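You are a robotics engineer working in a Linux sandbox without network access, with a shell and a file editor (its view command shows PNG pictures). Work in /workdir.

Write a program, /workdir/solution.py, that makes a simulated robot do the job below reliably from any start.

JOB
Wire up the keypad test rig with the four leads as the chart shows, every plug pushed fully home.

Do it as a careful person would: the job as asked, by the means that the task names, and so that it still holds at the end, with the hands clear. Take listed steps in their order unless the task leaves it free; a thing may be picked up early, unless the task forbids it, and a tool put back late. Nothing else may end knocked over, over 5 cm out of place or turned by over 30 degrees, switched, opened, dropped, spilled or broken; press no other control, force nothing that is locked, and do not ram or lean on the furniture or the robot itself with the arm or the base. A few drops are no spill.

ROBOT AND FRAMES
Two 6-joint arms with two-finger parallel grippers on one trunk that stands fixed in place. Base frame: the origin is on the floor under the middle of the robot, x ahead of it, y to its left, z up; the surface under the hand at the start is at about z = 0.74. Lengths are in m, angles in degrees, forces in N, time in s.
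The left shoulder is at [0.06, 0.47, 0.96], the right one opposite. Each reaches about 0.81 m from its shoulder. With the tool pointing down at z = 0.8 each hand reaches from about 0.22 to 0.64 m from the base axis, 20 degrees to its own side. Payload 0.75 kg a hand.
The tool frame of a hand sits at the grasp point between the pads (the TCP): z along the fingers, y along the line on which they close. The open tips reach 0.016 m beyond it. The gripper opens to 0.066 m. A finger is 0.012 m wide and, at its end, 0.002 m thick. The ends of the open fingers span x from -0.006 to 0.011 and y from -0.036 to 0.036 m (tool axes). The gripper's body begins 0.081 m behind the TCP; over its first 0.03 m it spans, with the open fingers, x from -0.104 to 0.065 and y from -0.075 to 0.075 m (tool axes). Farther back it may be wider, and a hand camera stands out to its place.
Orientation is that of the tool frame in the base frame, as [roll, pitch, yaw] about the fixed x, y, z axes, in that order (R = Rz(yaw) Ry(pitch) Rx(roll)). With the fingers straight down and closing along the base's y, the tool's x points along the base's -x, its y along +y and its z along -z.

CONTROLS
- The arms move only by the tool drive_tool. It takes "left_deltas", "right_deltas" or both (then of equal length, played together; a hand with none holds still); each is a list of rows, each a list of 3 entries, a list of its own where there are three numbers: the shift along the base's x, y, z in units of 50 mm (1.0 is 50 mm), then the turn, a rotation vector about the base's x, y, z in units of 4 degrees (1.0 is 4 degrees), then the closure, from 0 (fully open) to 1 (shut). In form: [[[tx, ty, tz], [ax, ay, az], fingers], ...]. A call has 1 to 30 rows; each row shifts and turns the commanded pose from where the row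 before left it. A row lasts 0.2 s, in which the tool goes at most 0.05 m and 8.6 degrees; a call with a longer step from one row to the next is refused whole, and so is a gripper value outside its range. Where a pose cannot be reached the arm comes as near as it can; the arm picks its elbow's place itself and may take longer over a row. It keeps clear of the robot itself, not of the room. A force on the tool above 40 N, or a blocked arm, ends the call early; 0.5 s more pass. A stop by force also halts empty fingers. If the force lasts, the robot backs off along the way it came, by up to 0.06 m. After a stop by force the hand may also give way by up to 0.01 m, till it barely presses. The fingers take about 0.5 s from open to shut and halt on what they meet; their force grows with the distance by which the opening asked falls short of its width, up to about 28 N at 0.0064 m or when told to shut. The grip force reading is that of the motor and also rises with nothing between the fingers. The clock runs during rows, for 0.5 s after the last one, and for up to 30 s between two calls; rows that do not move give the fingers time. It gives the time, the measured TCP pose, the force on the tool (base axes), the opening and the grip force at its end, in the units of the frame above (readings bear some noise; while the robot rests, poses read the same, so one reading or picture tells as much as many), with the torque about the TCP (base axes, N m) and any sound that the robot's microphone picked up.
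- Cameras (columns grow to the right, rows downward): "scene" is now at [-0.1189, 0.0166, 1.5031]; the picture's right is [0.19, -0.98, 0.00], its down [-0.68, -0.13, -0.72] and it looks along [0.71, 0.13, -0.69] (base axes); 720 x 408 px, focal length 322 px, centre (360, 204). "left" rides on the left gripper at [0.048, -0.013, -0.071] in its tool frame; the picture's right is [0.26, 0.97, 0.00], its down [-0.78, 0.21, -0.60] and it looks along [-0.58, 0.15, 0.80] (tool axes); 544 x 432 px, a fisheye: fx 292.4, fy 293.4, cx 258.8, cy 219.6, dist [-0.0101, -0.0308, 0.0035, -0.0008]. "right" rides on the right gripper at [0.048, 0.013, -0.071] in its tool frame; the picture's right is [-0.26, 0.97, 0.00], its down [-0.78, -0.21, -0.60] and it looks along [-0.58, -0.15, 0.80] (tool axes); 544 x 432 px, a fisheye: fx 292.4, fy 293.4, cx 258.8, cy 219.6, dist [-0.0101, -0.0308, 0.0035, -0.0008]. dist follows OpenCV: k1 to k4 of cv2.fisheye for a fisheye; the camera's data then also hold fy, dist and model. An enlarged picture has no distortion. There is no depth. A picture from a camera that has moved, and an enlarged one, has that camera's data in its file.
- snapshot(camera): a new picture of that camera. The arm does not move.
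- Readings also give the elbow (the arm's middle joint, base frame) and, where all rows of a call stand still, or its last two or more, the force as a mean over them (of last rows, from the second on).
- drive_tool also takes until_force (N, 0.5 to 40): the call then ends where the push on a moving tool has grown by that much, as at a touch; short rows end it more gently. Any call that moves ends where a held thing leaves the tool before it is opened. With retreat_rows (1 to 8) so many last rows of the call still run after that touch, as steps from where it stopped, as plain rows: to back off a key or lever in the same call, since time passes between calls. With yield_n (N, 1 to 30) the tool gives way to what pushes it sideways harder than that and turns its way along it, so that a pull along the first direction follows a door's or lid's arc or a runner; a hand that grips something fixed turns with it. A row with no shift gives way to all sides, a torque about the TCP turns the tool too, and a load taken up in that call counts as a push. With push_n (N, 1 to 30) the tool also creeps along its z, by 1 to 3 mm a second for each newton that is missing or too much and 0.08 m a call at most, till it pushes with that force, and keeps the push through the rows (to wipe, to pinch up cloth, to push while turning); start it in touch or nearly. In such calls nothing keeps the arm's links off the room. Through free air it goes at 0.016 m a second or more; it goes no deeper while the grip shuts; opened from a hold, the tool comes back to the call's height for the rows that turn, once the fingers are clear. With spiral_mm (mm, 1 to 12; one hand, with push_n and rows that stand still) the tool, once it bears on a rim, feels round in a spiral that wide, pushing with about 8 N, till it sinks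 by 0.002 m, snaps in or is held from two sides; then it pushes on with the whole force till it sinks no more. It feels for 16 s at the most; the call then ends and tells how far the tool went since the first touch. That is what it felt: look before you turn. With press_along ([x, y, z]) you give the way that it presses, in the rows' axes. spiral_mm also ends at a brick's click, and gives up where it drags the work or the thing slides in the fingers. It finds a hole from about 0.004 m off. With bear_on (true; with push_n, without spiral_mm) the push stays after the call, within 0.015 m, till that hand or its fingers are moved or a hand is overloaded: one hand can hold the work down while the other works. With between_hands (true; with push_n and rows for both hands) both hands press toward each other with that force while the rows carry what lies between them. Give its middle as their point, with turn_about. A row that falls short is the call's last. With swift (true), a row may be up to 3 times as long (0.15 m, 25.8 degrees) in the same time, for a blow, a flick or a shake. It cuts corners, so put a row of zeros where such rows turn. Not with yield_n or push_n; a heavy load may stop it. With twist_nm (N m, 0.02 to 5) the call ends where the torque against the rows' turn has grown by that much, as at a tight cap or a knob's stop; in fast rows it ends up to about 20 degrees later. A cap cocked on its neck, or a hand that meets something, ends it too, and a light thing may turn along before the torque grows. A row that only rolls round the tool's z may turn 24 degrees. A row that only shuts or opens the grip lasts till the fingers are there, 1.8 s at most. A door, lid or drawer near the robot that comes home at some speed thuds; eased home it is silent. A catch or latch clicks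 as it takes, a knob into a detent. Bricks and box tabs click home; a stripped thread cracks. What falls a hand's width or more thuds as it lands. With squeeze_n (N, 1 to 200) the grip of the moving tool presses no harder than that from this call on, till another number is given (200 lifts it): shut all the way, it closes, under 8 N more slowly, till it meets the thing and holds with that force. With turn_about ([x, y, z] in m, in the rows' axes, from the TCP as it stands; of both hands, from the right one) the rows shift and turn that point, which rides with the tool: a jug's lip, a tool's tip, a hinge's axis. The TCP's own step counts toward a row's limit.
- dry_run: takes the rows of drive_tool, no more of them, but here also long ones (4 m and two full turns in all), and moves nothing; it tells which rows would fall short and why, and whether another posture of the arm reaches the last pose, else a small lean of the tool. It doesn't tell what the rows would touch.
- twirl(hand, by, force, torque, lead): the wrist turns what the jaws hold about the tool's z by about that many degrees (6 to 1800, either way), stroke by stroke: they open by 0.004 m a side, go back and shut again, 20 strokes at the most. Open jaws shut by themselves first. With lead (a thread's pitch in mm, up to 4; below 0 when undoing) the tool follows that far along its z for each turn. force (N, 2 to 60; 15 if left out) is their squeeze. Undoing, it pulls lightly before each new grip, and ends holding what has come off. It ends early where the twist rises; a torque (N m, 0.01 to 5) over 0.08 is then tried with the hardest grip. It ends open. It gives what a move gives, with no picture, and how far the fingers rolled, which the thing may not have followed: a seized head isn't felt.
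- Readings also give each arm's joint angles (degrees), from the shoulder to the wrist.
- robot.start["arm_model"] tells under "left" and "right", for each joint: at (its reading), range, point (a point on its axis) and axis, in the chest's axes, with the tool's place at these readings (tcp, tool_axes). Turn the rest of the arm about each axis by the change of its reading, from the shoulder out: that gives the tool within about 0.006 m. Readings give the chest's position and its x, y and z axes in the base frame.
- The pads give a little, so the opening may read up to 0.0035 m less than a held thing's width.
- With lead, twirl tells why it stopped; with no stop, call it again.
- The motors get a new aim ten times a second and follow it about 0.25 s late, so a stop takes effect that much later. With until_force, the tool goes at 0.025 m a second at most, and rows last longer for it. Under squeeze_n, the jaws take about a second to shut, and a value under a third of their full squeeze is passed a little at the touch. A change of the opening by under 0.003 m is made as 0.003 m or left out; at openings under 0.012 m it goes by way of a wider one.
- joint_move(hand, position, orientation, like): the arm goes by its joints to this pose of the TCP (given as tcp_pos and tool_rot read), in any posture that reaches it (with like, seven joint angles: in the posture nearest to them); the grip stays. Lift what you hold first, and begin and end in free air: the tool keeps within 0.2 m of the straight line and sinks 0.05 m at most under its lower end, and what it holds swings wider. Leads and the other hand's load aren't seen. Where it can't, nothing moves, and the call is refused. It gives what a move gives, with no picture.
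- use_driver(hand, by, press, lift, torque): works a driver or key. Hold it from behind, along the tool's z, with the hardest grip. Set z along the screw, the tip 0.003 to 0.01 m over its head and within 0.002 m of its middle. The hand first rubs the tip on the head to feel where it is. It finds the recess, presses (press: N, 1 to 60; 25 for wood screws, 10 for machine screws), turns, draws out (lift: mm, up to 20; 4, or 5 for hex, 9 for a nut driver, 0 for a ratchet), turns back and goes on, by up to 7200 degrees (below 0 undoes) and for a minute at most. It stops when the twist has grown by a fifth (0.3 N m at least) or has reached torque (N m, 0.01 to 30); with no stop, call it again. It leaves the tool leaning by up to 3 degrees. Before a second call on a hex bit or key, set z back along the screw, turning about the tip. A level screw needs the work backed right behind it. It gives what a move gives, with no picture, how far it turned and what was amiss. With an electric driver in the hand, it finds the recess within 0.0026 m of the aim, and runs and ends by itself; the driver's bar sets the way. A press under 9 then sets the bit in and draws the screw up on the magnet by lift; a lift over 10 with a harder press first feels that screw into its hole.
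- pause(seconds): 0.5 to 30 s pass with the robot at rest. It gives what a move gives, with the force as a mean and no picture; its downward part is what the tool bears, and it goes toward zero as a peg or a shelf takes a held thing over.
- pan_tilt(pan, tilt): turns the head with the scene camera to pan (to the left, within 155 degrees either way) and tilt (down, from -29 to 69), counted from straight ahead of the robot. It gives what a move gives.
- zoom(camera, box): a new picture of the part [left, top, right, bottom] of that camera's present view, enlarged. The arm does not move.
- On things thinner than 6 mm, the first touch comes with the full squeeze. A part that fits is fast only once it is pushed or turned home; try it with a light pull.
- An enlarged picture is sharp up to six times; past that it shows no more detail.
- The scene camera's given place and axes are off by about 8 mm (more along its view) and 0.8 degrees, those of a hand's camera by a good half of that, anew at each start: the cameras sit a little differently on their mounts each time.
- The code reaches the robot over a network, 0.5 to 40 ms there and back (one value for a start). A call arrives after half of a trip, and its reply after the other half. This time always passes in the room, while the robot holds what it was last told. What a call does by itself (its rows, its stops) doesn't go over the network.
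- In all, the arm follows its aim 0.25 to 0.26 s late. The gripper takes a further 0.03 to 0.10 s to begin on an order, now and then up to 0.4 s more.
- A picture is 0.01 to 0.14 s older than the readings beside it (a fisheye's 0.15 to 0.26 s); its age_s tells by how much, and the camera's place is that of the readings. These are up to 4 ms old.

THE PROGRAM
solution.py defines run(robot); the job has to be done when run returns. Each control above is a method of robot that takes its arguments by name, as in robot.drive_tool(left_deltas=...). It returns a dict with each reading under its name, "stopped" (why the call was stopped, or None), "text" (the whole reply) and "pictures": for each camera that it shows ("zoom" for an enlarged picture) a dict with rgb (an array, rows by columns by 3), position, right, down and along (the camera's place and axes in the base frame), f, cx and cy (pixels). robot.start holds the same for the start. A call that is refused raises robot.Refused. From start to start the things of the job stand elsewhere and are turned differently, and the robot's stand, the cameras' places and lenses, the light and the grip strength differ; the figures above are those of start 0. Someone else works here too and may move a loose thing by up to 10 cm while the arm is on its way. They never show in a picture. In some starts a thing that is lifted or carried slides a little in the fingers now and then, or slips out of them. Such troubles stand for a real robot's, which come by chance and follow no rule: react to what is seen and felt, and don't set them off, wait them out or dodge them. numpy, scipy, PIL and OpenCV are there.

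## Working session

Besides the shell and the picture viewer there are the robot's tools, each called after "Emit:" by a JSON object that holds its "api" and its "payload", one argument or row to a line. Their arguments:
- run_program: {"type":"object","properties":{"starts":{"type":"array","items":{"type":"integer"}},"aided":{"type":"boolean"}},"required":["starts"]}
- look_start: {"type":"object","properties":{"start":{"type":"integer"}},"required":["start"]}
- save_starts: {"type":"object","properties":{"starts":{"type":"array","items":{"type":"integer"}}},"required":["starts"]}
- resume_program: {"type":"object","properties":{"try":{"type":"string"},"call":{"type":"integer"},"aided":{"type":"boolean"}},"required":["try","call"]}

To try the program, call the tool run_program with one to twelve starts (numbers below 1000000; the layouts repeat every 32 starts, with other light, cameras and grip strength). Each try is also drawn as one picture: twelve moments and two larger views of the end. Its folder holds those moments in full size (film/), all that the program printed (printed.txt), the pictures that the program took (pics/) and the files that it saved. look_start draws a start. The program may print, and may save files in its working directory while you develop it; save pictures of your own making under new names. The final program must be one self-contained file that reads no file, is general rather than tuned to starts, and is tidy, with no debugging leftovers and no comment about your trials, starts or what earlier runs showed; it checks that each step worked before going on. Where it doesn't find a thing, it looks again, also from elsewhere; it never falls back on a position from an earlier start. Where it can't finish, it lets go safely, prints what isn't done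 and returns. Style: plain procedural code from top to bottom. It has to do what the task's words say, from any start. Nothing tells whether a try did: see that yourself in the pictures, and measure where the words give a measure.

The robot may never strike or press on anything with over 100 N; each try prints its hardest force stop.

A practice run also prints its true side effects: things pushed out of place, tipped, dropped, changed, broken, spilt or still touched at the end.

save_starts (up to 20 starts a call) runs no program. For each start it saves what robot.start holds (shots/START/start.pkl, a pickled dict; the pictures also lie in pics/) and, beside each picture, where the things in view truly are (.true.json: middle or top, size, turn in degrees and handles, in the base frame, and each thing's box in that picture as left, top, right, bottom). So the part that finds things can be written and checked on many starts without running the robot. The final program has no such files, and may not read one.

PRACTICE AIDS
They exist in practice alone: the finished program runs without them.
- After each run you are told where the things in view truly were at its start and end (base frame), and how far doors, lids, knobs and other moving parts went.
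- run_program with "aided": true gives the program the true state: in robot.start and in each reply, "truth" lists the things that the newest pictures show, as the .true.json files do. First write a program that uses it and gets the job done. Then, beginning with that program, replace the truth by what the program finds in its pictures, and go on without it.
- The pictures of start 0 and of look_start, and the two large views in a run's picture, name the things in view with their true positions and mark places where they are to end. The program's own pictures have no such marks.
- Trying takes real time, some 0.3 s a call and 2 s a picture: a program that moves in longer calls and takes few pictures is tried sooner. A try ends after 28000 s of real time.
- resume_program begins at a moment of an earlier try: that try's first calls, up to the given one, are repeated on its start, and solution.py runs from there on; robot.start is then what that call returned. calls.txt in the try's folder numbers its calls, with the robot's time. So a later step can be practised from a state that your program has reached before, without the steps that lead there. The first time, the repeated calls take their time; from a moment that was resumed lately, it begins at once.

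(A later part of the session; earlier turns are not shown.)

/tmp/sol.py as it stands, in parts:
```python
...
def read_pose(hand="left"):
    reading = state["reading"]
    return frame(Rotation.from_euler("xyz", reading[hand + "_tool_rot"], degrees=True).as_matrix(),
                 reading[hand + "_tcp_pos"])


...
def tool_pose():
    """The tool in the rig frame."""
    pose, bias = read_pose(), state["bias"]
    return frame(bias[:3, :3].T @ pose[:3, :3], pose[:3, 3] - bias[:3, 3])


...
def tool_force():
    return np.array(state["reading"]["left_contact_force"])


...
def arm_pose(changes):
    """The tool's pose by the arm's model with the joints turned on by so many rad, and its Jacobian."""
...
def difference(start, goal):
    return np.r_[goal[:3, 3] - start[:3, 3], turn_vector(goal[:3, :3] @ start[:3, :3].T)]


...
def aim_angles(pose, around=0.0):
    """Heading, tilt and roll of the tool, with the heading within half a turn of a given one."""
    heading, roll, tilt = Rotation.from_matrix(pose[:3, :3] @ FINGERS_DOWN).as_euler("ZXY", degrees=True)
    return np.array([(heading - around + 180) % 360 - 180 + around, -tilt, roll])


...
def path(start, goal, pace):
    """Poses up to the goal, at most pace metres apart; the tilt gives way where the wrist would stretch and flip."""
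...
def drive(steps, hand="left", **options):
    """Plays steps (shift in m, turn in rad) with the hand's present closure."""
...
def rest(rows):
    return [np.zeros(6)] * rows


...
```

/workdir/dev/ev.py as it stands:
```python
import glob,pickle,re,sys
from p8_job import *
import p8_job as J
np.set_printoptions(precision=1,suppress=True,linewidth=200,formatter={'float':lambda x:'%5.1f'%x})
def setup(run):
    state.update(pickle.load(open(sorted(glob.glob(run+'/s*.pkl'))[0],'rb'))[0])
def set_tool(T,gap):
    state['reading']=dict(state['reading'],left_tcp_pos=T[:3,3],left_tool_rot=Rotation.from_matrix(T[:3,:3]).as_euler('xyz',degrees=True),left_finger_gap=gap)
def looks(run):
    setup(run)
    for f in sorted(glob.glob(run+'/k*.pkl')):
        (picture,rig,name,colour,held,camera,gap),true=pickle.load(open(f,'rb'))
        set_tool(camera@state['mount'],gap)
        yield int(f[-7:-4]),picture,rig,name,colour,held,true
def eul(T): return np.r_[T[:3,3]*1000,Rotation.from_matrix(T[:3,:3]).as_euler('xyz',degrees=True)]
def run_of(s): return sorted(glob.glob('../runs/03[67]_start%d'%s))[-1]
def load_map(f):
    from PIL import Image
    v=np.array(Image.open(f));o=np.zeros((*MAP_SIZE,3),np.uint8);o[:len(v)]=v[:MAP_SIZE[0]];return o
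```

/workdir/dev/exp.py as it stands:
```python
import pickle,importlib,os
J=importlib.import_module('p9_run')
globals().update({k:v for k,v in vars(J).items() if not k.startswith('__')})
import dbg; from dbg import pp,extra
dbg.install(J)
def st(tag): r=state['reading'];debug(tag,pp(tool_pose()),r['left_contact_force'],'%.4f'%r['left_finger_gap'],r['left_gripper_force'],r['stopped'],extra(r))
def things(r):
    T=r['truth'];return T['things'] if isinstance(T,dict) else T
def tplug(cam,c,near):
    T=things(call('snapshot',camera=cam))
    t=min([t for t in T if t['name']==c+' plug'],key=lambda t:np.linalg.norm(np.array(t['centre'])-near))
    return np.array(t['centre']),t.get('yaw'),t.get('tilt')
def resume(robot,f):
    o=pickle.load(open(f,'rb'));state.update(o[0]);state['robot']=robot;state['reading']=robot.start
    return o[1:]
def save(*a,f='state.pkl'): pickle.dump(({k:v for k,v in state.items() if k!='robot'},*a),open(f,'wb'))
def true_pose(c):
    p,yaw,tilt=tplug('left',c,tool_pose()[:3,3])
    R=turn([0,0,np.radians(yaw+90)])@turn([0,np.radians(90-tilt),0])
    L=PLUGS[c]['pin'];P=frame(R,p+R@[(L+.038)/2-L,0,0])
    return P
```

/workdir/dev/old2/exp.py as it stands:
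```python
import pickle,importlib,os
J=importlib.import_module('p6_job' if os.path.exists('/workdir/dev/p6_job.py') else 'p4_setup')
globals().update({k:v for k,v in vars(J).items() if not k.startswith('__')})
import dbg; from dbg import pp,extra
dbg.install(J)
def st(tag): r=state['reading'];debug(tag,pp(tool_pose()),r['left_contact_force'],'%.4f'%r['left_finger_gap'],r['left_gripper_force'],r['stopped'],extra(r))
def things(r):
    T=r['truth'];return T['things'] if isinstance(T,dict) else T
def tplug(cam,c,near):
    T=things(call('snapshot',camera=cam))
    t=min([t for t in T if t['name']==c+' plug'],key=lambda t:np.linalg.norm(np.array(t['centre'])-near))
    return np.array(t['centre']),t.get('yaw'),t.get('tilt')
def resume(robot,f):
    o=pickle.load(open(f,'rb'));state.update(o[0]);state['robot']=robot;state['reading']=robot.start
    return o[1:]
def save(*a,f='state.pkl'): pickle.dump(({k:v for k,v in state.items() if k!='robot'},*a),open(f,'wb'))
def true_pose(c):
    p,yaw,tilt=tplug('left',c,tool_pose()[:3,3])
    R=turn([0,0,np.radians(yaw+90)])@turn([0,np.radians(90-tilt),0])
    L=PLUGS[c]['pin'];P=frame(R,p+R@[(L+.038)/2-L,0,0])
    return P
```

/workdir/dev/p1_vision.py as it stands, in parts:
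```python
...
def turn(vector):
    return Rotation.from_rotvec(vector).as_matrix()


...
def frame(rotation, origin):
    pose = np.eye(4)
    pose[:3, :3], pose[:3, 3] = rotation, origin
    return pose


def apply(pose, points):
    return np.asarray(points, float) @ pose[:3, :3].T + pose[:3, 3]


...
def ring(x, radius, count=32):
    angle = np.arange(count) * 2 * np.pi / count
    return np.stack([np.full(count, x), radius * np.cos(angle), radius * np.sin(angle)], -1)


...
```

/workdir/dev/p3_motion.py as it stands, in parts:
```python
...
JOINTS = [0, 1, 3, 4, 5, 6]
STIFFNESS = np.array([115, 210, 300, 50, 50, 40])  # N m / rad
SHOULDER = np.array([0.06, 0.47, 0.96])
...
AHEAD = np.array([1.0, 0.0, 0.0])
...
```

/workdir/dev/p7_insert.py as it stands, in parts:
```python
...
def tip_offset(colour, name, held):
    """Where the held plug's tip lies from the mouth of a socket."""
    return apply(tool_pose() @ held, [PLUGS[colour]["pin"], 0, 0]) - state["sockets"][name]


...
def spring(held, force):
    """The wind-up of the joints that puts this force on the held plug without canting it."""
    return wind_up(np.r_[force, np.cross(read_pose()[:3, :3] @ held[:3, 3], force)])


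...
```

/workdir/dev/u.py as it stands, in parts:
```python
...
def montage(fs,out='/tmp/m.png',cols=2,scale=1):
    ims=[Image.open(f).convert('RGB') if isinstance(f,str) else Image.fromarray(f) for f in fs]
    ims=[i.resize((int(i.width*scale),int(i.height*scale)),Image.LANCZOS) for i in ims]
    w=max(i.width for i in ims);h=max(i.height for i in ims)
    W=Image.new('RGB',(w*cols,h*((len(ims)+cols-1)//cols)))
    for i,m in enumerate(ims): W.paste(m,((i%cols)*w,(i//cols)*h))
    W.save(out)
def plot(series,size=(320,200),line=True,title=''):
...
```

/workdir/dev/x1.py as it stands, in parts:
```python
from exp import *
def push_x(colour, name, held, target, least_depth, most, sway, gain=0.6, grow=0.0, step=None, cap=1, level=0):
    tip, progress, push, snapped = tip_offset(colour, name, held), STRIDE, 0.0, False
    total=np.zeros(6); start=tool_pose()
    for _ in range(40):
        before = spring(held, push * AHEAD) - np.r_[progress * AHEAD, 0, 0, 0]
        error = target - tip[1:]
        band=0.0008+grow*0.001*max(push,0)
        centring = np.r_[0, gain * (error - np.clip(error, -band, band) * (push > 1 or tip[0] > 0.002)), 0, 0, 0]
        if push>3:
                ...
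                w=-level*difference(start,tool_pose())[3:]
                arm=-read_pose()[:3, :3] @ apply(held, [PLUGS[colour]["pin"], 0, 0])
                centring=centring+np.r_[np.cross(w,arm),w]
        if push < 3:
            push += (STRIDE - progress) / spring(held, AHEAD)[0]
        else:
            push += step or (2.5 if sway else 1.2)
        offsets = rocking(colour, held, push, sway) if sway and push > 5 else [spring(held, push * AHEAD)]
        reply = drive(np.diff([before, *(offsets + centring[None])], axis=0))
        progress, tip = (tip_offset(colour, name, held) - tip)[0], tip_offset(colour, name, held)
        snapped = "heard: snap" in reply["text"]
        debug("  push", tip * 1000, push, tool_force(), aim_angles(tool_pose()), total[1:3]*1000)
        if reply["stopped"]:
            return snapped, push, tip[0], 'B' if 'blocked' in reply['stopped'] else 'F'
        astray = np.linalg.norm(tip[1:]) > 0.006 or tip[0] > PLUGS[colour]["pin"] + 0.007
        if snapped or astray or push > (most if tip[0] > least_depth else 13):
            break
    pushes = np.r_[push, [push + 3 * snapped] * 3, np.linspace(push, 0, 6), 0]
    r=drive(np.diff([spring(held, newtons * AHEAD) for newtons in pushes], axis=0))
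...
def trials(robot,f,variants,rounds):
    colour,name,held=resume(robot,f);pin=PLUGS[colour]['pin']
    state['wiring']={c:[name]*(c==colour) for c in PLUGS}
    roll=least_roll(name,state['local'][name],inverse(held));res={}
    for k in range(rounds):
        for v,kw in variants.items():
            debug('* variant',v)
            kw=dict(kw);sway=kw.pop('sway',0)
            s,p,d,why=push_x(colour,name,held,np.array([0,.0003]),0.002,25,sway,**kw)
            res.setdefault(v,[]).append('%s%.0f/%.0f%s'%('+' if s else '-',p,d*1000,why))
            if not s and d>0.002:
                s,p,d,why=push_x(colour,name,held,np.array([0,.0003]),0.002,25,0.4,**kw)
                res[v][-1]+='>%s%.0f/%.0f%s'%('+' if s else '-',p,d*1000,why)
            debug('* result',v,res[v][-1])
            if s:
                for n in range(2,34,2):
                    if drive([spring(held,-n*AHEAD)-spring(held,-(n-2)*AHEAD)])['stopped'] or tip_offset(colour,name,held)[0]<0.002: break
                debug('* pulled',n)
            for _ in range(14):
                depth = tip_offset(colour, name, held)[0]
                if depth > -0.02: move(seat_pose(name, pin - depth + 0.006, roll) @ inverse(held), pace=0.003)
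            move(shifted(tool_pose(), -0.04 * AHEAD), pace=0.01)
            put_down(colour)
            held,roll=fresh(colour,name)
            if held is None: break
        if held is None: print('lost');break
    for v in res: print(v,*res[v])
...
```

```bash
cd /workdir/runs/055_start40; python3 - <<'E'
import re
L=open('log.txt',errors='ignore').read().split('\n')
held=None;cur=None
for i,l in enumerate(L):
    if ' held ' in l: held=l.split('held')[1]
    if ' miss ' in l: miss=l.split('mm')[1].split('deg')[0]
    if ' shut ' in l: shut=l.split()[2]
    if '* variant' in l: h=held; first=L[i+1].split(']')[2]; m=miss if held else ''
    if '* result' in l: print(l.split('result')[1].ljust(24),h,'|',m,'|',first)
E
awk '/variant a/{n++} n==4' log.txt | head -42 | cut -c1-130
```

```text
 base +16/7              None |  |  [ -0.98  24.6  -40.49
 a +11/9                  [-0.1   0.04 -0.77] mm [0.01 0.95 0.37] deg |  [-35.    -0.24   0.24]  |  [ -0.32  27.38 -35.03
 lev -26/3B>+21/10        [-0.85  0.02  1.44] mm [-0.05 -6.41  0.21] deg |  [-40.1    0.16  -0.22]  |  [ -0.25  19.55 -40.08
 g12 -26/6F>+21/10        [ 2.35  0.16 -0.51] mm [-0.02 -1.43  0.72] deg |  [-40.17  -0.35   0.37]  |  [ -1.08  25.65 -40.16
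 lev5 +11/9               [-0.57 -0.01 -2.06] mm [0.   1.36 0.27] deg |  [-40.08  -0.33   0.37]  |  [ -0.31  27.99 -39.98
 slow +13/9               [-2.08 -0.09 -0.41] mm [-0.    0.54 -0.03] deg |  [-40.08  -0.52   0.6 ]  |  [  0.15  27.17 -39.98
 base +19/8               [-0.62  0.03  0.18] mm [-0.   -0.99  0.17] deg |  [-40.06  -0.72   0.19]  |  [ -0.64  26.1  -40.05
 a +11/10                 [ 0.29 -0.07 -0.55] mm [-0.01  0.82 -0.44] deg |  [-35.03  -0.63   0.74]  |  [  0.66  27.42 -35.01
 lev +13/9                [ 0.74 -0.03 -0.04] mm [0.01 1.12 0.49] deg |  [-35.12   0.03  -0.11]  |  [ -0.75  27.55 -35.09
 g12 -18/5F>-26/5B        [-0.18 -0.02  1.65] mm [-0.01 -3.18  0.05] deg |  [-40.3   -0.24   0.1 ]  |  [ -0.22  23.15 -40.2 
 lev5 -26/5B>+24/10       [-0.66  0.02 -0.54] mm [0.   1.23 0.71] deg |  [-40.18  -0.19   0.46]  |  [ -0.7   28.12 -40.25
 slow -24/5B>-26/7B       [-0.91 -0.    0.72] mm [-0.01 -1.07  0.23] deg |  [-40.5   -0.25   0.15]  |  [ -0.47  25.46 -40.49
 base +18/7               [0.73 0.01 1.02] mm [-0.   -2.78 -0.07] deg |  [-40.01  -0.7    0.73]  |  [  0.25  23.93 -39.93
 a -26/6B>+24/9           [-1.04 -0.12 -0.93] mm [-0.   -0.75 -0.04] deg |  [-39.9   -0.18   0.34]  |  [  0.37  25.36 -40.01
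 lev -26/6B>+21/10        [-1.15 -0.05  1.32] mm [-0.01 -1.79  0.02] deg |  [-40.25  -0.47   0.16]  |  [ -0.36  24.85 -40.23
 g12 -21/5F>-26/6B        [-1.69 -0.05 -0.32] mm [-0.   -1.46 -0.04] deg |  [-40.03  -0.28   0.27]  |  [  0.09  24.87 -40.03
 lev5 -26/7F>+16/9        [-2.27 -0.11  0.16] mm [-0.   -0.56 -0.04] deg |  [-40.57  -0.77  -0.14]  |  [ -0.85  26.43 -40.57
 slow -24/5B>+19/9        [ 0.02  0.11 -1.33] mm [-0.02 -1.52  0.56] deg |  [-40.3   -0.08  -0.22]  |  [ -1.02  25.05 -40.3 
 base +15/7               [-0.03  0.07  0.07] mm [-0.01 -1.    0.28] deg |  [-40.03  -0.43   0.3 ]  |  [ -0.54  25.82 -40.02
 a -26/6B>-26/6B          [-2.96 -0.17 -1.57] mm [ 0.    0.47 -0.12] deg |  [-39.97  -0.     0.24]  |  [  0.4   26.37 -39.98
 lev -26/6B>+24/11        [-1.06  0.09  0.12] mm [-0.01 -1.02  0.2 ] deg |  [-40.17  -1.04   0.58]  |  [ -0.48  26.39 -40.18
 g12 -23/5F>+21/10        [-1.73 -0.04  1.54] mm [ 0.02 -5.5   0.2 ] deg |  [-40.06  -1.21   0.68]  |  [ -0.42  22.11 -40.11
 lev5 -26/8B>+21/12       [-2.68 -0.02 -1.3 ] mm [-0.01 -0.91  0.12] deg |  [-40.31  -0.14   0.03]  |  [ -0.2   25.41 -40.4 
 slow -25/5B>+23/9        [-0.69 -0.02 -1.11] mm [-0.   -0.12  0.36] deg |  [-40.42  -0.     0.34]  |  [ -0.33  26.41 -40.27
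 base -23/4B>-23/2B       [0.55 0.02 0.39] mm [-0.02 -2.17  0.27] deg |  [-40.43  -0.65   0.54]  |  [ -0.47  24.92 -40.42
 a -26/6F>-26/6B          [-0.16  0.03  0.19] mm [-0.01 -1.93  0.22] deg |  [-40.17  -0.73   0.52]  |  [ -0.38  25.21 -40.15
 lev -26/6B>+21/12        [-1.41 -0.05  0.77] mm [-0.02 -3.82  0.22] deg |  [-40.16   0.01   0.3 ]  |  [  0.02  22.35 -40.16
 g12 -26/5F>-26/5B        [-2.19 -0.01 -1.3 ] mm [-0.01 -0.37  0.32] deg |  [-40.02   0.08   0.13]  |  [ -0.28  25.83 -40.11
 lev5 -23/5B>+21/11       [-0.19  0.02  1.17] mm [-0.01 -4.41  0.29] deg |  [-39.99  -0.69   0.38]  |  [ -0.48  22.72 -39.99
 slow -24/6B>+23/9        [1.07 0.06 0.11] mm [-0.01 -2.12  0.26] deg |  [-40.11  -0.35   0.11]  |  [ -0.63  24.57 -40.1 
2109.0  * variant a
2109.8    push [-6.27 -0.41 -0.14] 0.00 [-10.7  11.    4.5] [  0.4   26.37 -39.98] [0. 0.]
2110.6    push [-4.06  0.65  0.61] -0.04 [-11.6  11.1   4.4] [  0.22  26.51 -39.95] [0. 0.]
2111.3    push [-2.06  0.05  0.11] 0.07 [-12.4  10.5   3.8] [  0.22  26.51 -39.95] [0. 0.]
2112.0    push [-0.69 -0.67  0.24] 0.25 [-14.   13.8   5.3] [  0.25  26.35 -39.88] [0. 0.]
2112.7    push [-0.75 -0.8   0.18] 0.65 [-15.1  13.9   5.7] [  0.06  26.22 -39.82] [0. 0.]
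2113.4    push [ 0.2  -0.7   0.23] 1.54 [-10.4   8.6   3.8] [ -0.22  26.63 -39.83] [0. 0.]
2114.2    push [ 0.6  -0.76  0.19] 2.09 [-15.5  12.9   5.6] [ -0.04  26.49 -39.86] [0. 0.]
2114.9    push [ 1.83 -0.48  0.1 ] 2.83 [-14.4  13.    5.8] [  0.05  26.57 -39.74] [0. 0.]
2115.6    push [ 2.13 -0.71  0.13] 3.27 [-18.8  15.9   6.2] [ -0.01  26.61 -39.83] [0. 0.]
2117.9    push [ 3.72 -1.39 -0.11] 5.77 [-14.5   8.6   5.8] [  0.24  26.42 -40.06] [0. 0.]
2120.3    push [ 4.11 -1.74 -0.61] 8.27 [-17.3   9.2   5.5] [  0.13  26.43 -40.06] [0.08 0.  ]
2122.6    push [ 4.75 -2.17 -0.92] 10.77 [-23.7  14.5   5.1] [  0.09  26.67 -40.01] [0.24 0.  ]
2124.9    push [ 4.98 -2.48 -1.16] 13.27 [-28.2  17.4   6.8] [ -0.11  26.89 -39.86] [0.55 0.  ]
2127.3    push [ 5.04 -2.9  -1.65] 15.77 [-20.    6.6   3.7] [ -0.26  26.85 -40.07] [0.92 0.  ]
2129.7    push [ 5.15 -3.17 -1.98] 18.27 [-20.1   6.5   3.4] [ -0.49  27.02 -40.13] [1.42 0.  ]
2132.0    push [ 5.48 -3.59 -1.96] 20.77 [-25.5  10.6   2.4] [ -1.    27.52 -40.31] [1.96 0.01]
2134.3    push [ 5.65 -3.88 -1.98] 23.27 [-21.6   2.7   2.5] [ -1.09  27.44 -40.42] [2.64 0.01]
2135.4  STOP stopped in row 3 (left hand): the arm was blocked; the commanded pose is now the measured 
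2135.4    push [ 5.91 -2.66 -1.62] 25.77 [-8.6 10.   3.7] [ -1.29  27.39 -40.24] [3.37 0.01]
2136.2    push [ 5.88 -2.55 -1.62] 0.00 [-9.9  9.6  2.8] [ -1.2   27.19 -40.1 ] [0. 0.]
2136.9    push [ 5.77 -2.7  -1.61] 0.88 [-1.9  2.5  0.4] [ -1.3  27.2 -40.1] [0. 0.]
2137.6    push [ 5.75 -2.69 -1.66] 1.78 [ 0.5 -3.4 -0.6] [ -1.59  27.34 -40.06] [0. 0.]
2138.3    push [ 5.69 -2.91 -1.72] 2.65 [ 4.5 -9.1 -1.5] [ -1.7   27.61 -40.39] [0. 0.]
2139.1    push [ 5.45 -3.02 -1.76] 3.53 [  5.5 -11.5  -2.4] [ -1.83  27.5  -40.42] [0. 0.]
2141.4    push [ 4.92 -3.29 -1.67] 6.03 [  7.7 -14.8  -6.5] [ -2.22  28.1  -40.86] [1.16 0.58]
2143.7    push [ 4.78 -2.81 -1.26] 8.53 [  4.6 -15.2  -8.9] [ -2.22  28.37 -40.89] [2.36 1.  ]
2146.1    push [ 4.51 -2.68 -1.  ] 11.03 [  2.1 -13.6  -7.9] [ -2.25  28.53 -40.95] [3.16 1.04]
2148.4    push [ 4.31 -2.57 -0.79] 13.53 [  1.7 -14.7  -8.1] [ -2.73  28.89 -40.76] [3.76 1.04]
2150.7    push [ 4.08 -2.91 -0.56] 16.03 [ -3.4 -10.7  -7.4] [ -2.84  28.81 -41.18] [4.17 1.04]
2153.2    push [ 4.44 -2.55 -0.42] 18.53 [ -1.7 -12.9  -8.7] [ -3.08  29.27 -40.96] [4.67 1.04]
2155.6    push [ 4.74 -2.44 -0.24] 21.03 [-10.9  -6.5  -7.4] [ -2.96  29.18 -41.08] [4.83 1.04]
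2157.9    push [ 5.84 -1.89  0.23] 23.53 [-14.6  -3.7  -7.1] [ -2.58  29.39 -41.02] [4.83 1.04]
2159.1  STOP stopped in row 4 (left hand): the arm was blocked; the commanded pose is now the measured 
2159.1    push [ 5.92 -1.23  0.99] 26.03 [-6.7  8.4  0.6] [ -3.49  29.03 -40.93] [4.83 1.04]
2159.1  * result a -26/6B>-26/6B
2174.2    touch 10.30 [-143.17   -7.68  -13.67] [-0.9 -0.2  4.9]
2176.2    touch 2.70 [-141.77   -7.98  -16.37] [-3.3  2.8  6.4]
2178.1    touch 0.00 [-141.37   -8.08  -16.37] [-3.2  3.4  7.3]
2184.7 #186 survey call 1592
2184.7    options red [(array([-133.89,   -8.54]), 20)] 0 [(1.5, 'connect')]
2190.5 #187 plug red 0.99 0.99
```

```bash
cd /workdir/dev; cat >> x1.py <<'E'
def sweep(robot,f):
    colour,name,held=resume(robot,f)
    tip, progress, push = tip_offset(colour, name, held), STRIDE, 0.0
    while push<3:
        before = spring(held, push * AHEAD) - np.r_[progress * AHEAD, 0, 0, 0]
        error = np.array([0,.0003]) - tip[1:]
        centring = np.r_[0, 0.6 * (error - np.clip(error, -0.0008, 0.0008) * (push > 1 or tip[0] > 0.002)), 0, 0, 0]
        push += (STRIDE - progress) / spring(held, AHEAD)[0]
        drive([spring(held, push * AHEAD)+centring-before])
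        progress, tip = (tip_offset(colour, name, held) - tip)[0], tip_offset(colour, name, held)
    F=np.array([push,0,0]);out=[]
    def go(G):
        nonlocal F
        r=drive([spring(held,np.array(G,float))-spring(held,F)]);F=np.array(G,float)
        g=apply(tool_pose()@held,[-0.014,0,0])-state['sockets'][name]
        out.append('%s %s %s %s'%(np.round(F).astype(int),g*1000,np.round(tool_force()).astype(int),aim_angles(tool_pose())[:2]))
        if r['stopped'] or 'snap' in r['text']:
            out.append(str(r['stopped'])[:70]+(' SNAP' if 'snap' in r['text'] else ''));return True
    W=[[5,0,0],[7,0,0]]
    for P in (8,14,19):
        W+=[[P,0,0]]+[[P,y,0] for y in (2,4,6,4,2,0,-2,0,2)]+[[P,2,z] for z in (2,4,6,4,2,0,-2,0)]
    for G in W:
        if go(G): break
    print('\n'.join(out).replace('  ',' ').replace('  ',' '))
E
cat > /workdir/solution.py <<'E'
import sys; sys.path.insert(0,'/workdir/dev')
from x1 import *
def run(robot):
    sweep(robot,'/workdir/runs/050_start44/c378.pkl')
E
```

```text
(no output)
```

Emit:
{"api": "resume_program", "payload": {
  "try": "050_start44",
  "call": 378
}}

```text
start 44: the program ran to its end; ended at 564 s after 57 calls; force stops 0; side effects: tr red lead a is still touched; picture: runs/056_start44/film.png
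truly, at the start (base frame, m): red lead middle [0.415, -0.013, 0.743]; red plug middle [0.392, 0.167, 0.746], turned 13.0 degrees; red plug middle [0.415, -0.194, 0.746], turned 178.0 degrees; yellow lead middle [0.37, 0.017, 0.743]; yellow plug middle [0.389, 0.255, 0.746], turned -6.0 degrees; yellow plug middle [0.35, -0.221, 0.746], turned 175.0 degrees; green lead middle [0.443, 0.025, 0.743]; green plug middle [0.423, 0.263, 0.746], turned 6.0 degrees; green plug middle [0.463, -0.213, 0.746], turned -175.0 degrees; blue lead middle [0.332, 0.172, 0.742]; blue plug middle [0.376, 0.442, 0.746], turned -9.0 degrees; blue plug middle [0.287, -0.098, 0.746], turned 171.0 degrees; top frame middle [0.46, -0.442, 0.761], turned -90.0 degrees
truly, at the end (base frame, m): red lead middle [0.432, -0.014, 0.766]; red plug middle [0.51, -0.104, 0.785], turned -91.0 degrees; red plug middle [0.404, -0.072, 0.746], turned -11.0 degrees; yellow lead middle [0.419, 0.164, 0.766]; yellow plug middle [0.512, 0.289, 0.785], turned -90.0 degrees; yellow plug middle [0.512, 0.143, 0.785], turned -90.0 degrees; green lead middle [0.397, 0.141, 0.759]; green plug middle [0.513, 0.237, 0.785], turned -90.0 degrees; blue lead middle [0.411, 0.205, 0.762]; blue plug middle [0.512, 0.091, 0.785], turned -90.0 degrees; top frame middle [0.46, -0.442, 0.761], turned -90.0 degrees; green membrane middle [0.46, -0.53, 0.757], turned -90.0 degrees; parts rest middle [0.46, -0.53, 0.748], turned -90.0 degrees; wiring chart middle [0.809, 0.1, 0.99], turned -90.0 degrees; blue dome sheet middle [0.46, -0.618, 0.759], turned -90.0 degrees
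.71]
[8 0 0] [-22.23 -1.31 -0.23] [-17 11 6] [-0.53 24.76]
[8 2 0] [-21.71 -1.24 -0.19] [-9 0 3] [-0.88 25.07]
[8 4 0] [-21.57 -1.28 -0.4 ] [-3 -7 0] [-1.03 25.39]
[8 6 0] [-21.47 -1.5 -0.38] [-10 -1 4] [-1.09 25.44]
[8 4 0] [-21.35 -1.28 -0.49] [-14 7 4] [-1.12 25.53]
[8 2 0] [-21.22 -1.15 -0.49] [-12 4 3] [-0.92 25.52]
[8 0 0] [-21.04 -1.26 -0.5 ] [-23 19 4] [-1.15 25.62]
[ 8 -2 0] [-20.95 -1.25 -0.22] [-17 14 3] [-0.54 25.12]
[8 0 0] [-20.84 -1.51 -0.44] [-10 2 3] [-1.01 25.52]
[8 2 0] [-20.94 -1.52 -0.33] [-2 -5 1] [-0.88 25.42]
[8 2 2] [-20.72 -1.41 -0.53] [-1 -6 -1] [-1.1 25.65]
[8 2 4] [-20.48 -1.66 -0.44] [-15 8 -2] [-0.6 25.51]
[8 2 6] [-20.49 -1.77 -0.44] [-15 8 -2] [-0.71 25.51]
[8 2 4] [-20.51 -1.68 -0.34] [-8 2 0] [-0.81 25.51]
[8 2 2] [-20.41 -1.69 -0.43] [-13 5 0] [-1. 25.65]
[8 2 0] [-20.38 -1.37 -0.52] [-13 6 2] [-1.32 26.01]
[ 8 2 -2] [-20.39 -1.39 -0.43] [-14 8 3] [-1.42 26.02]
[8 2 0] [-20.52 -1.39 -0.35] [-5 -3 2] [-1.04 25.61]
[14 0 0] [-20.42 -1.72 -0.43] [-12 1 3] [-0.97 25.56]
[14 2 0] [-20.21 -1.7 -0.63] [-16 6 4] [-1.52 26.02]
[14 4 0] [-19.92 -1.55 -0.79] [-9 -5 1] [-1.36 26.32]
[14 6 0] [-19.82 -1.75 -0.89] [-21 6 4] [-1.36 26.32]
[14 4 0] [-19.88 -1.59 -0.71] [-16 3 1] [-1.38 26.06]
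[14 2 0] [-19.86 -1.57 -0.81] [-16 6 2] [-1.41 26.15]
[14 0 0] [-19.55 -1.66 -0.81] [-14 3 3] [-0.98 25.91]
[14 -2 0] [-19.45 -1.66 -0.81] [-21 13 1] [-0.98 25.91]
[14 0 0] [-19.71 -1.94 -0.59] [-10 0 2] [-1.32 25.88]
[14 2 0] [-19.58 -1.8 -0.8 ] [-11 0 2] [-1.25 25.96]
[14 2 2] [-19.32 -1.75 -0.99] [-11 1 -1] [-1.36 26.32]
[14 2 4] [-19.33 -1.97 -0.99] [-14 6 -2] [-1.14 26.09]
[14 2 6] [-19.23 -2.19 -0.77] [-9 -4 -4] [-0.87 25.91]
[14 2 4] [-19.46 -2.03 -0.75] [-12 0 -1] [-1.14 25.96]
[14 2 2] [-19.22 -1.68 -0.86] [-13 2 -1] [-1.29 26.27]
[14 2 0] [-19.35 -1.7 -0.87] [-14 2 2] [-1.3 26.14]
[14 2 -2] [-19.22 -1.62 -1.12] [-12 1 3] [-1.42 26.36]
[14 2 0] [-19.25 -1.51 -1.06] [-14 2 1] [-1.49 26.28]
[19 0 0] [-19.12 -2.14 -1.2 ] [-10 -3 0] [-1.8 26.64]
[19 2 0] [-18.86 -2.08 -1.3 ] [-15 0 -1] [-1.72 26.86]
[19 4 0] [-19.14 -2.15 -1.2 ] [ -5 -12 -2] [-1.91 26.64]
[19 6 0] [-18.99 -2.13 -1.37] [ -6 -12 -1] [-2.18 27.05]
[19 4 0] [-18.73 -1.97 -1.48] [-18 2 -2] [-1.9 27.13]
[19 2 0] [-18.74 -1.88 -1.38] [-15 0 -1] [-1.68 26.9 ]
[19 0 0] [-18.74 -1.88 -1.28] [-8 -4 -2] [-1.68 26.9 ]
[19 -2 0] [-18.65 -2. -1.26] [-19 7 1] [-1.75 26.95]
[19 0 0] [-17.26 -1.57 -0.71] [-10 -5 -2] [-2.04 27.09]
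[19 2 0] [-15.26 -0.37 -0.1 ] [-21 6 -1] [-1.65 27.3 ]
None SNAP
```

```bash
cd /workdir/dev; cat > /tmp/k.py <<'E'
import sys; sys.path.insert(0,'/workdir/dev')
from ev import *
from u import plot,montage
num=lambda s:[float(x) for x in re.findall(r'-?\d+\.?\d*',s)]
D={}
for r in sorted(glob.glob('/workdir/runs/04[5-7]_start*')+glob.glob('/workdir/runs/050_start*')):
    try: L=open(r+'/log.txt',errors='ignore').read().split('\n')
    except: continue
    if r.endswith('047_start32'): continue
    for l in L:
        if ' rig ' in l: p=num(l.split('[')[1].split(']')[0])
        if '* step' in l and 'connect' in l: name=re.search(r'\] (\w+( V)?) ',l.split('connect')[1].split(']',1)[1]).group(1)
        if '* step again' in l: name=None
        if '   push [' in l and name:
            v=num(l.split('push')[1].split("['")[0]);push=v[3];F=np.array(v[4:7])
            x,y=p[0]/1000-0.03-0.06,p[1]/1000+SOCKETS[name]-0.47;R=np.hypot(x,y);t=np.array([-y,x])/R
            if push>3: D.setdefault(name,[]).append((push*t[0]*R,-F[:2]@t*R,push*x/R,-F[:2]@[x,y]/R))
ims=[]
for n in ('TRIG','ROWS','START','LAMP','5 V'):
    A=np.array(D[n]);ims.append(plot([(A[:,0],A[:,1]),(A[:,0],A[:,0])],(400,300),False,n+' tau1'))
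A=np.array(D['5 V']+D['LAMP']);ims.append(plot([(A[:,2],A[:,3]),(A[:,2],A[:,2])],(400,300),False,'radial'))
montage(ims,cols=3)
E
python /tmp/k.py
```

```text
(no output)
```

View /tmp/m.png

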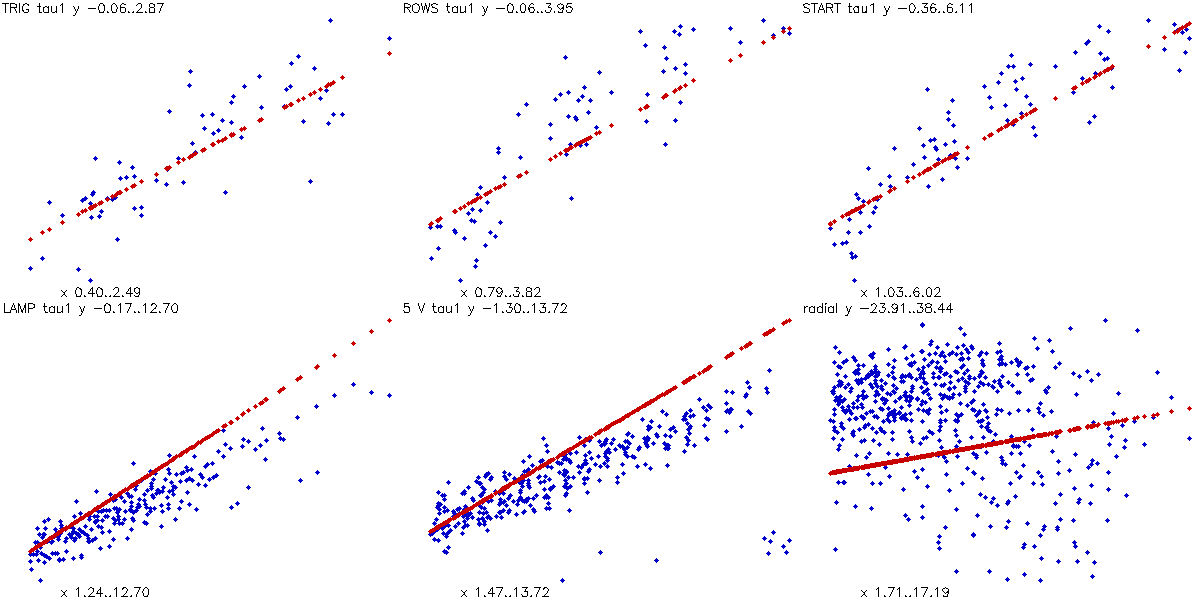

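```bash
cd /workdir/dev; cat >> x1.py <<'E'
def ident(robot,f,n=70):
    colour,name,held=resume(robot,f)
    tip, progress, push = tip_offset(colour, name, held), STRIDE, 0.0
    while push<3:
        before = spring(held, push * AHEAD) - np.r_[progress * AHEAD, 0, 0, 0]
        error = np.array([0,.0003]) - tip[1:]
        centring = np.r_[0, 0.6 * (error - np.clip(error, -0.0008, 0.0008) * (push > 1 or tip[0] > 0.002)), 0, 0, 0]
        push += (STRIDE - progress) / spring(held, AHEAD)[0]
        drive([spring(held, push * AHEAD)+centring-before])
        progress, tip = (tip_offset(colour, name, held) - tip)[0], tip_offset(colour, name, held)
    F=np.array([push,0,0]);rng=np.random.default_rng(1);out=[]
    w=spring(held,F);T=arm_pose(np.zeros(6))[0];cmd=frame(turn(w[3:])@T[:3,:3],T[:3,3]+w[:3])
    for k in range(n):
        G=np.array([rng.uniform(3,15),rng.uniform(-2,5),rng.uniform(-3,3)])
        w=spring(held,G)-spring(held,F);F=G
        r=drive([w/2,w/2]+rest(3))
        cmd=frame(turn(w[3:])@cmd[:3,:3],cmd[:3,3]+w[:3])
        if r['stopped'] or 'snap' in r['text']: print('end',k,r['stopped']);break
        dq=np.zeros(6)
        for _ in range(8):
            T,Jc=arm_pose(dq);dq+=np.linalg.solve(Jc,difference(T,cmd))
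        Jc=arm_pose(np.zeros(6))[1]
        tau=-Jc.T@np.r_[tool_force(),r['left_moment']]
        out.append(np.r_[dq,tau,G,np.array(r['left_joint angles'])[JOINTS],Jc.T@np.r_[G,np.cross(read_pose()[:3, :3] @ held[:3, 3], G)]])
    A=np.array(out);np.save('ident.npy',A)
    for j in range(6):
        p=np.polyfit(A[:,j],A[:,6+j],1);print(j,'K %.0f off %.2f rms %.2f'%(*p,np.std(A[:,6+j]-np.polyval(p,A[:,j]))),'range',np.ptp(A[:,6+j]).round(2),'vs nominal',np.polyfit(A[:,21+j],A[:,6+j],1)*100)
E
cat > /workdir/solution.py <<'E'
import sys; sys.path.insert(0,'/workdir/dev')
from x1 import *
def run(robot):
    ident(robot,'/workdir/runs/050_start44/c378.pkl')
E
```

```text
(no output)
```

Emit:
{"api": "resume_program", "payload": {
  "try": "050_start44",
  "call": 378
}}

```text
start 44: the program ran to its end; ended at 583 s after 45 calls; force stops 0; side effects: tr red lead a is still touched; picture: runs/057_start44/film.png
truly, at the start (base frame, m): red lead middle [0.415, -0.013, 0.743]; red plug middle [0.392, 0.167, 0.746], turned 13.0 degrees; red plug middle [0.415, -0.194, 0.746], turned 178.0 degrees; yellow lead middle [0.37, 0.017, 0.743]; yellow plug middle [0.389, 0.255, 0.746], turned -6.0 degrees; yellow plug middle [0.35, -0.221, 0.746], turned 175.0 degrees; green lead middle [0.443, 0.025, 0.743]; green plug middle [0.423, 0.263, 0.746], turned 6.0 degrees; green plug middle [0.463, -0.213, 0.746], turned -175.0 degrees; blue lead middle [0.332, 0.172, 0.742]; blue plug middle [0.376, 0.442, 0.746], turned -9.0 degrees; blue plug middle [0.287, -0.098, 0.746], turned 171.0 degrees; top frame middle [0.46, -0.442, 0.761], turned -90.0 degrees
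truly, at the end (base frame, m): red lead middle [0.432, -0.015, 0.765]; red plug middle [0.509, -0.105, 0.784], turned -90.0 degrees; red plug middle [0.404, -0.072, 0.746], turned -11.0 degrees; yellow lead middle [0.42, 0.164, 0.766]; yellow plug middle [0.512, 0.289, 0.785], turned -90.0 degrees; yellow plug middle [0.512, 0.143, 0.785], turned -90.0 degrees; green lead middle [0.397, 0.141, 0.759]; green plug middle [0.513, 0.237, 0.785], turned -90.0 degrees; blue lead middle [0.411, 0.205, 0.762]; blue plug middle [0.512, 0.091, 0.785], turned -90.0 degrees; top frame middle [0.46, -0.442, 0.761], turned -90.0 degrees; green membrane middle [0.46, -0.53, 0.757], turned -90.0 degrees; parts rest middle [0.46, -0.53, 0.748], turned -90.0 degrees; wiring chart middle [0.809, 0.1, 0.99], turned -90.0 degrees; blue dome sheet middle [0.46, -0.618, 0.759], turned -90.0 degrees
end 34 None
0 K 77 off -0.67 rms 0.79 range 7.48 vs nominal [ 69.1  -37.42]
1 K 161 off 1.89 rms 0.79 range 5.37 vs nominal [87.7  59.15]
2 K 53 off -2.05 rms 1.54 range 6.6 vs nominal [ 84.13 -60.2 ]
3 K 10 off -0.22 rms 0.15 range 0.62 vs nominal [64.66  2.77]
4 K 57 off -0.81 rms 0.65 range 3.44 vs nominal [ 89.51 -43.68]
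5 K 2 off 0.04 rms 0.07 range 0.33 vs nominal [180.63   4.52]
```

```bash
cd /workdir/dev; sed -i 's/STIFFNESS = np.array(\[115, 210, 300, 50, 50, 40\])/STIFFNESS = np.array([85, 210, 300, 50, 50, 40])/' p3_motion.py; grep -n STIFFNESS p*.py; python - <<'E'
s=open('x1.py').read()
s=s.replace("cap=1, level=0):","cap=1, level=0, side=None):")
s=s.replace("""        reply = drive(np.diff([before, *(offsets + centring[None])], axis=0))
        progress, tip = (tip_offset(colour, name, held) - tip)[0], tip_offset(colour, name, held)
        snapped""","""        if side and push>5: offsets=np.array([spring(held,push*AHEAD+side*d) for d in np.vstack([ring(0,1,6),np.zeros(3)])])
        reply = drive(np.diff([before, *(offsets + centring[None])], axis=0))
        progress, tip = (tip_offset(colour, name, held) - tip)[0], tip_offset(colour, name, held)
        snapped""")
s=s.replace("0.002,25,","0.002,21,")
open('x1.py','w').write(s)
E
cat > /workdir/solution.py <<'E'
import sys; sys.path.insert(0,'/workdir/dev')
from x1 import *
V=dict(A=dict(step=1),B=dict(cap=0,step=1),C=dict(cap=0,sway=.4,step=1.5),D=dict(grow=.06,step=1),E=dict(cap=0,side=2.5,step=1.5))
def run(robot):
    trials(robot,'/workdir/runs/050_start40/c076.pkl',V,4)
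E
```

```text
p3_motion.py:6:STIFFNESS = np.array([85, 210, 300, 50, 50, 40])  # N m / rad
p3_motion.py:75:    return difference(tool, arm_pose(jacobian.T @ load / STIFFNESS)[0])
```

Emit:
{"api": "resume_program", "payload": {
  "try": "050_start40",
  "call": 76
}}

```text
start 40: the program ran to its end; ended at 569 s after 371 calls; force stops 1, the hardest at 40 N; side effects: none; picture: runs/058_start40/film.png
truly, at the start (base frame, m): red lead middle [0.461, 0.152, 0.743]; red plug middle [0.49, 0.332, 0.746], turned -9.0 degrees; red plug middle [0.431, -0.027, 0.746], turned 171.0 degrees; yellow lead middle [0.398, 0.157, 0.743]; yellow plug middle [0.417, 0.394, 0.746], turned -4.0 degrees; yellow plug middle [0.356, -0.077, 0.747], turned 162.0 degrees; green lead middle [0.34, 0.229, 0.746]; green plug middle [0.309, 0.462, 0.746], turned -161.0 degrees; green plug middle [0.335, -0.009, 0.746], turned 1.0 degrees; blue lead middle [0.367, 0.069, 0.742]; blue plug middle [0.31, 0.336, 0.746], turned 12.0 degrees; blue plug middle [0.419, -0.2, 0.746], turned -168.0 degrees; top frame middle [0.46, -0.392, 0.761], turned -90.0 degrees
truly, at the end (base frame, m): red lead middle [0.319, -0.138, 0.747]; red plug middle [0.406, -0.106, 0.746], turned 135.0 degrees; red plug middle [0.401, -0.084, 0.748], turned 85.0 degrees; yellow lead middle [0.396, 0.157, 0.744]; yellow plug middle [0.417, 0.394, 0.746], turned -3.0 degrees; yellow plug middle [0.348, -0.076, 0.747], turned 160.0 degrees; green lead middle [0.332, 0.229, 0.745]; green plug middle [0.307, 0.462, 0.746], turned -161.0 degrees; green plug middle [0.313, -0.008, 0.746], turned 0.0 degrees; blue lead middle [0.363, 0.069, 0.743]; blue plug middle [0.31, 0.338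, 0.746], turned 14.0 degrees; blue plug middle [0.417, -0.198, 0.746], turned -161.0 degrees; top frame middle [0.46, -0.392, 0.761], turned -90.0 degrees; green membrane middle [0.46, -0.48, 0.757], turned -90.0 degrees; parts rest middle [0.46, -0.48, 0.748], turned -90.0 degrees; blue dome sheet middle [0.46, -0.568, 0.759], turned -90.0 degrees
lost
A +14/7
B -16/3F>-20/6B
C +9/9
D -19/4B>+17/9
E +14/10
```

```bash
cd /workdir/runs/058_start40; tail -32 log.txt | cut -c1-170; ls m*.png | tail -1; cp $(ls m*.png | tail -1) /tmp/m.png; awk '/variant B/{n++} n==1' log.txt | grep -a "push\|STOP" | head -36 | cut -c1-130
```

```text
 526.9    held [-1.65  0.11 -3.36] mm [0.01 1.39 0.67] deg
 526.9    socket 0.55 [-1.2  -1.48]
 526.9    miss [-20.48   1.49   1.52] [ -30.48 -167.47    1.62] mm [-35.2    0.63  -0.34] deg TRUE None
 528.2    at [-16.5   -0.26   0.42]
 529.3    at [-12.48  -0.11   0.12]
 530.4    at [-9.5   0.24 -0.98]
 530.4 #040 plug red 1.00 1.00
 530.4    held [-1.92  0.03 -3.24] mm [0.01 1.52 0.64] deg
 530.4    socket 0.43 [-0.17 -0.52]
 530.4    miss [-9.58  0.36 -0.41] [ -19.57 -168.57   -0.3 ] mm [-35.2    0.71  -0.54] deg TRUE None
 530.4  * variant E
 531.2    push [-7.08  0.06  0.69] 0.00 [-11.   12.    3.5] [ -0.82  27.1  -35.19] [0. 0.]
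 532.0    push [-4.08 -0.04  0.69] -0.00 [-11.2  11.8   3.7] [ -0.82  27.1  -35.19] [0. 0.]
 532.7    push [-1.38 -0.64 -0.11] -0.14 [-10.7  11.7   3.1] [ -0.82  27.1  -35.19] [0. 0.]
 533.4    push [-0.61 -0.76 -0.28] -0.20 [-13.6  14.    5.1] [ -0.8   26.96 -35.13] [0. 0.]
 534.1    push [-0.67 -0.94 -0.26] 0.29 [-15.5  14.6   5.4] [ -0.95  26.8  -34.97] [0. 0.]
 534.9    push [ 1.13 -0.78  0.34] 0.99 [-3.2  1.6  1.8] [ -0.98  27.23 -35.17] [0. 0.]
 535.6    push [ 1.23 -0.88  0.24] 1.19 [-12.7  11.    3. ] [ -0.98  27.23 -35.17] [0. 0.]
 536.3    push [ 1.29 -0.99  0.12] 1.85 [-11.8   8.4   3.1] [ -1.24  27.22 -35.08] [0. 0.]
 537.0    push [ 1.6  -0.93  0.27] 2.53 [-8.2  4.9  2.5] [ -1.41  27.35 -35.05] [0. 0.]
 537.8    push [ 1.7  -0.73 -0.03] 3.14 [-11.5   6.3   3.7] [ -1.41  27.35 -35.05] [0. 0.]
 538.5    push [ 2.22 -1.19  0.09] 4.64 [-17.7  14.4   3.8] [ -1.41  27.43 -34.93] [0. 0.]
 540.4    push [ 3.51 -1.04 -0.08] 6.14 [-9.1  1.7  4.3] [ -1.14  27.21 -35.08] [0. 0.]
 542.3    push [ 4.42 -1.43 -0.38] 7.64 [-16.5   8.2   3.9] [ -1.47  27.46 -35.02] [0. 0.]
 544.2    push [ 4.88 -1.82 -0.7 ] 9.14 [-22.9  15.4   3.6] [ -1.57  27.39 -35.14] [0. 0.]
 546.2    push [ 5.12 -1.96 -0.76] 10.64 [-17.8   8.    3.4] [ -1.52  27.5  -35.11] [0. 0.]
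 548.1    push [ 7.49 -1.74 -0.29] 12.14 [-13.9   2.    0.3] [ -1.45  27.75 -35.53] [0. 0.]
 550.0    push [ 9.64 -1.48  0.11] 13.64 [-22.7  10.1   3.3] [ -1.48  27.58 -35.38] [0. 0.]
 552.5  * result E +14/10
 560.0  * pulled 20
 569.4 #041 survey call 447
 569.4    options red [(array([-108.08, -212.1 ]), 40)] 0 []
m041.png
 165.0    push [-6.53  0.87 -0.47] 0.00 [-11.4   9.6   4.6] [ -0.83  23.05 -40.13] [0. 0.]
 165.8    push [-4.74 -0.33  0.49] -0.10 [-11.4  11.1   3.3] [ -0.76  22.92 -40.15] [0. 0.]
 166.5    push [-2.73  0.11 -0.51] 0.08 [-11.6  10.8   3.8] [ -0.65  22.91 -40.15] [0. 0.]
 167.2    push [-1.89 -0.18  0.5 ] 0.21 [-14.8  12.8   6.6] [ -0.79  22.75 -39.99] [0. 0.]
 167.9    push [-1.84 -0.6   0.34] 0.64 [-16.5  15.3   6.8] [ -0.98  22.61 -39.92] [0. 0.]
 168.6    push [-1.43 -0.59  0.39] 1.27 [-12.5  10.8   6.3] [ -1.06  22.74 -39.9 ] [0. 0.]
 169.4    push [-0.33 -0.49  0.19] 1.80 [-14.7  11.4   5.2] [ -1.06  22.74 -39.9 ] [0. 0.]
 170.1    push [ 0.84 -0.58  0.17] 2.17 [-16.4  14.5   5.3] [ -1.    22.98 -39.85] [0. 0.]
 170.8    push [ 1.1  -0.87 -0.04] 2.51 [-20.   15.5   7.3] [ -0.8   22.69 -39.81] [0. 0.]
 171.6    push [ 1.06 -0.97 -0.08] 3.09 [-19.7  16.1   6.7] [ -0.93  22.58 -39.83] [0. 0.]
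 172.4    push [ 1.24 -1.19 -0.4 ] 4.09 [-10.6   5.6   5.1] [ -0.99  22.56 -39.74] [0. 0.]
 173.1    push [ 1.89 -1.22 -0.34] 5.09 [-22.7  16.8   6.8] [ -0.9   22.7  -39.81] [0. 0.]
 173.8    push [ 1.83 -1.69 -0.47] 6.09 [-17.5  11.3   6.6] [ -1.06  22.53 -40.04] [0. 0.]
 174.5    push [ 2.18 -1.64 -0.47] 7.09 [-16.2  10.    6.4] [ -1.24  22.88 -39.87] [0. 0.]
 175.2    push [ 2.15 -1.92 -0.58] 8.09 [-20.7  13.1   6.3] [ -1.32  22.79 -39.99] [0. 0.]
 176.0    push [ 2.18 -2.04 -0.67] 9.09 [-26.9  18.4   6.7] [ -1.24  22.88 -39.87] [0. 0.]
 176.7    push [ 2.29 -2.35 -0.92] 10.09 [-17.6   7.2   5.8] [ -1.23  22.93 -40.06] [0. 0.]
 177.4    push [ 2.4  -2.5  -1.12] 11.09 [-20.2   9.    5.8] [ -1.13  22.92 -40.06] [0. 0.]
 178.1    push [ 2.71 -2.54 -1.38] 12.09 [-29.6  16.7   6.7] [ -1.31  23.06 -40.03] [0. 0.]
 178.8    push [ 2.83 -2.55 -1.51] 13.09 [-28.1  14.1   6. ] [ -1.51  23.29 -39.89] [0. 0.]
 179.6    push [ 3.06 -2.59 -1.67] 14.09 [-22.5   9.1   5.7] [ -1.48  23.4  -39.87] [0. 0.]
 180.3    push [ 2.95 -2.88 -1.89] 15.09 [-31.8  15.3   6.2] [ -1.35  23.3  -39.98] [0. 0.]
 181.4  STOP stopped in row 1 (left hand): the force on the tool passed its limit at 40 N (the readings
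 181.4    push [ 3.04 -1.84 -1.86] 16.09 [-9.4 10.3  2. ] [ -1.3   23.21 -39.71] [0. 0.]
 182.1    push [ 2.91 -1.73 -1.75] 0.00 [-11.4  10.4   2.4] [ -1.23  23.03 -39.55] [0. 0.]
 182.9    push [ 2.87 -1.69 -1.84] 0.68 [-7.   4.6  1.1] [ -1.19  22.79 -39.6 ] [0. 0.]
 183.7    push [ 2.98 -1.92 -1.87] 1.33 [-7.8  4.3  2.3] [ -1.31  22.94 -39.66] [0. 0.]
 184.4    push [ 2.89 -1.99 -1.97] 1.94 [-1.4 -2.3  1.6] [ -1.13  22.87 -39.87] [0. 0.]
 185.1    push [ 2.76 -2.08 -1.96] 2.61 [-0.9 -3.  -0.9] [ -1.34  22.88 -39.87] [0. 0.]
 185.8    push [ 2.68 -2.15 -2.05] 3.28 [  6.6 -10.8  -2.1] [ -1.65  23.18 -39.91] [0. 0.]
 186.5    push [ 2.72 -2.24 -1.96] 4.28 [ 6.1 -9.4 -3.4] [ -1.8   23.43 -39.87] [0. 0.]
 188.9    push [ 2.64 -2.1  -1.91] 5.28 [-5.3 -1.3 -3.2] [ -1.41  23.28 -39.89] [0. 0.]
 191.2    push [ 2.73 -2.09 -1.76] 6.28 [-8.1  0.5 -3.7] [ -1.69  23.42 -39.87] [0. 0.]
 193.5    push [ 2.72 -1.87 -1.61] 7.28 [-7.7 -1.2 -3.5] [ -1.29  23.54 -39.94] [0. 0.]
 195.8    push [ 2.69 -1.58 -1.28] 8.28 [-8.  -0.9 -3.5] [ -1.35  23.46 -39.66] [0. 0.]
 198.2    push [ 2.66 -1.86 -1.19] 9.28 [-6.2 -4.2 -3.5] [ -1.43  23.37 -39.78] [0. 0.]
```

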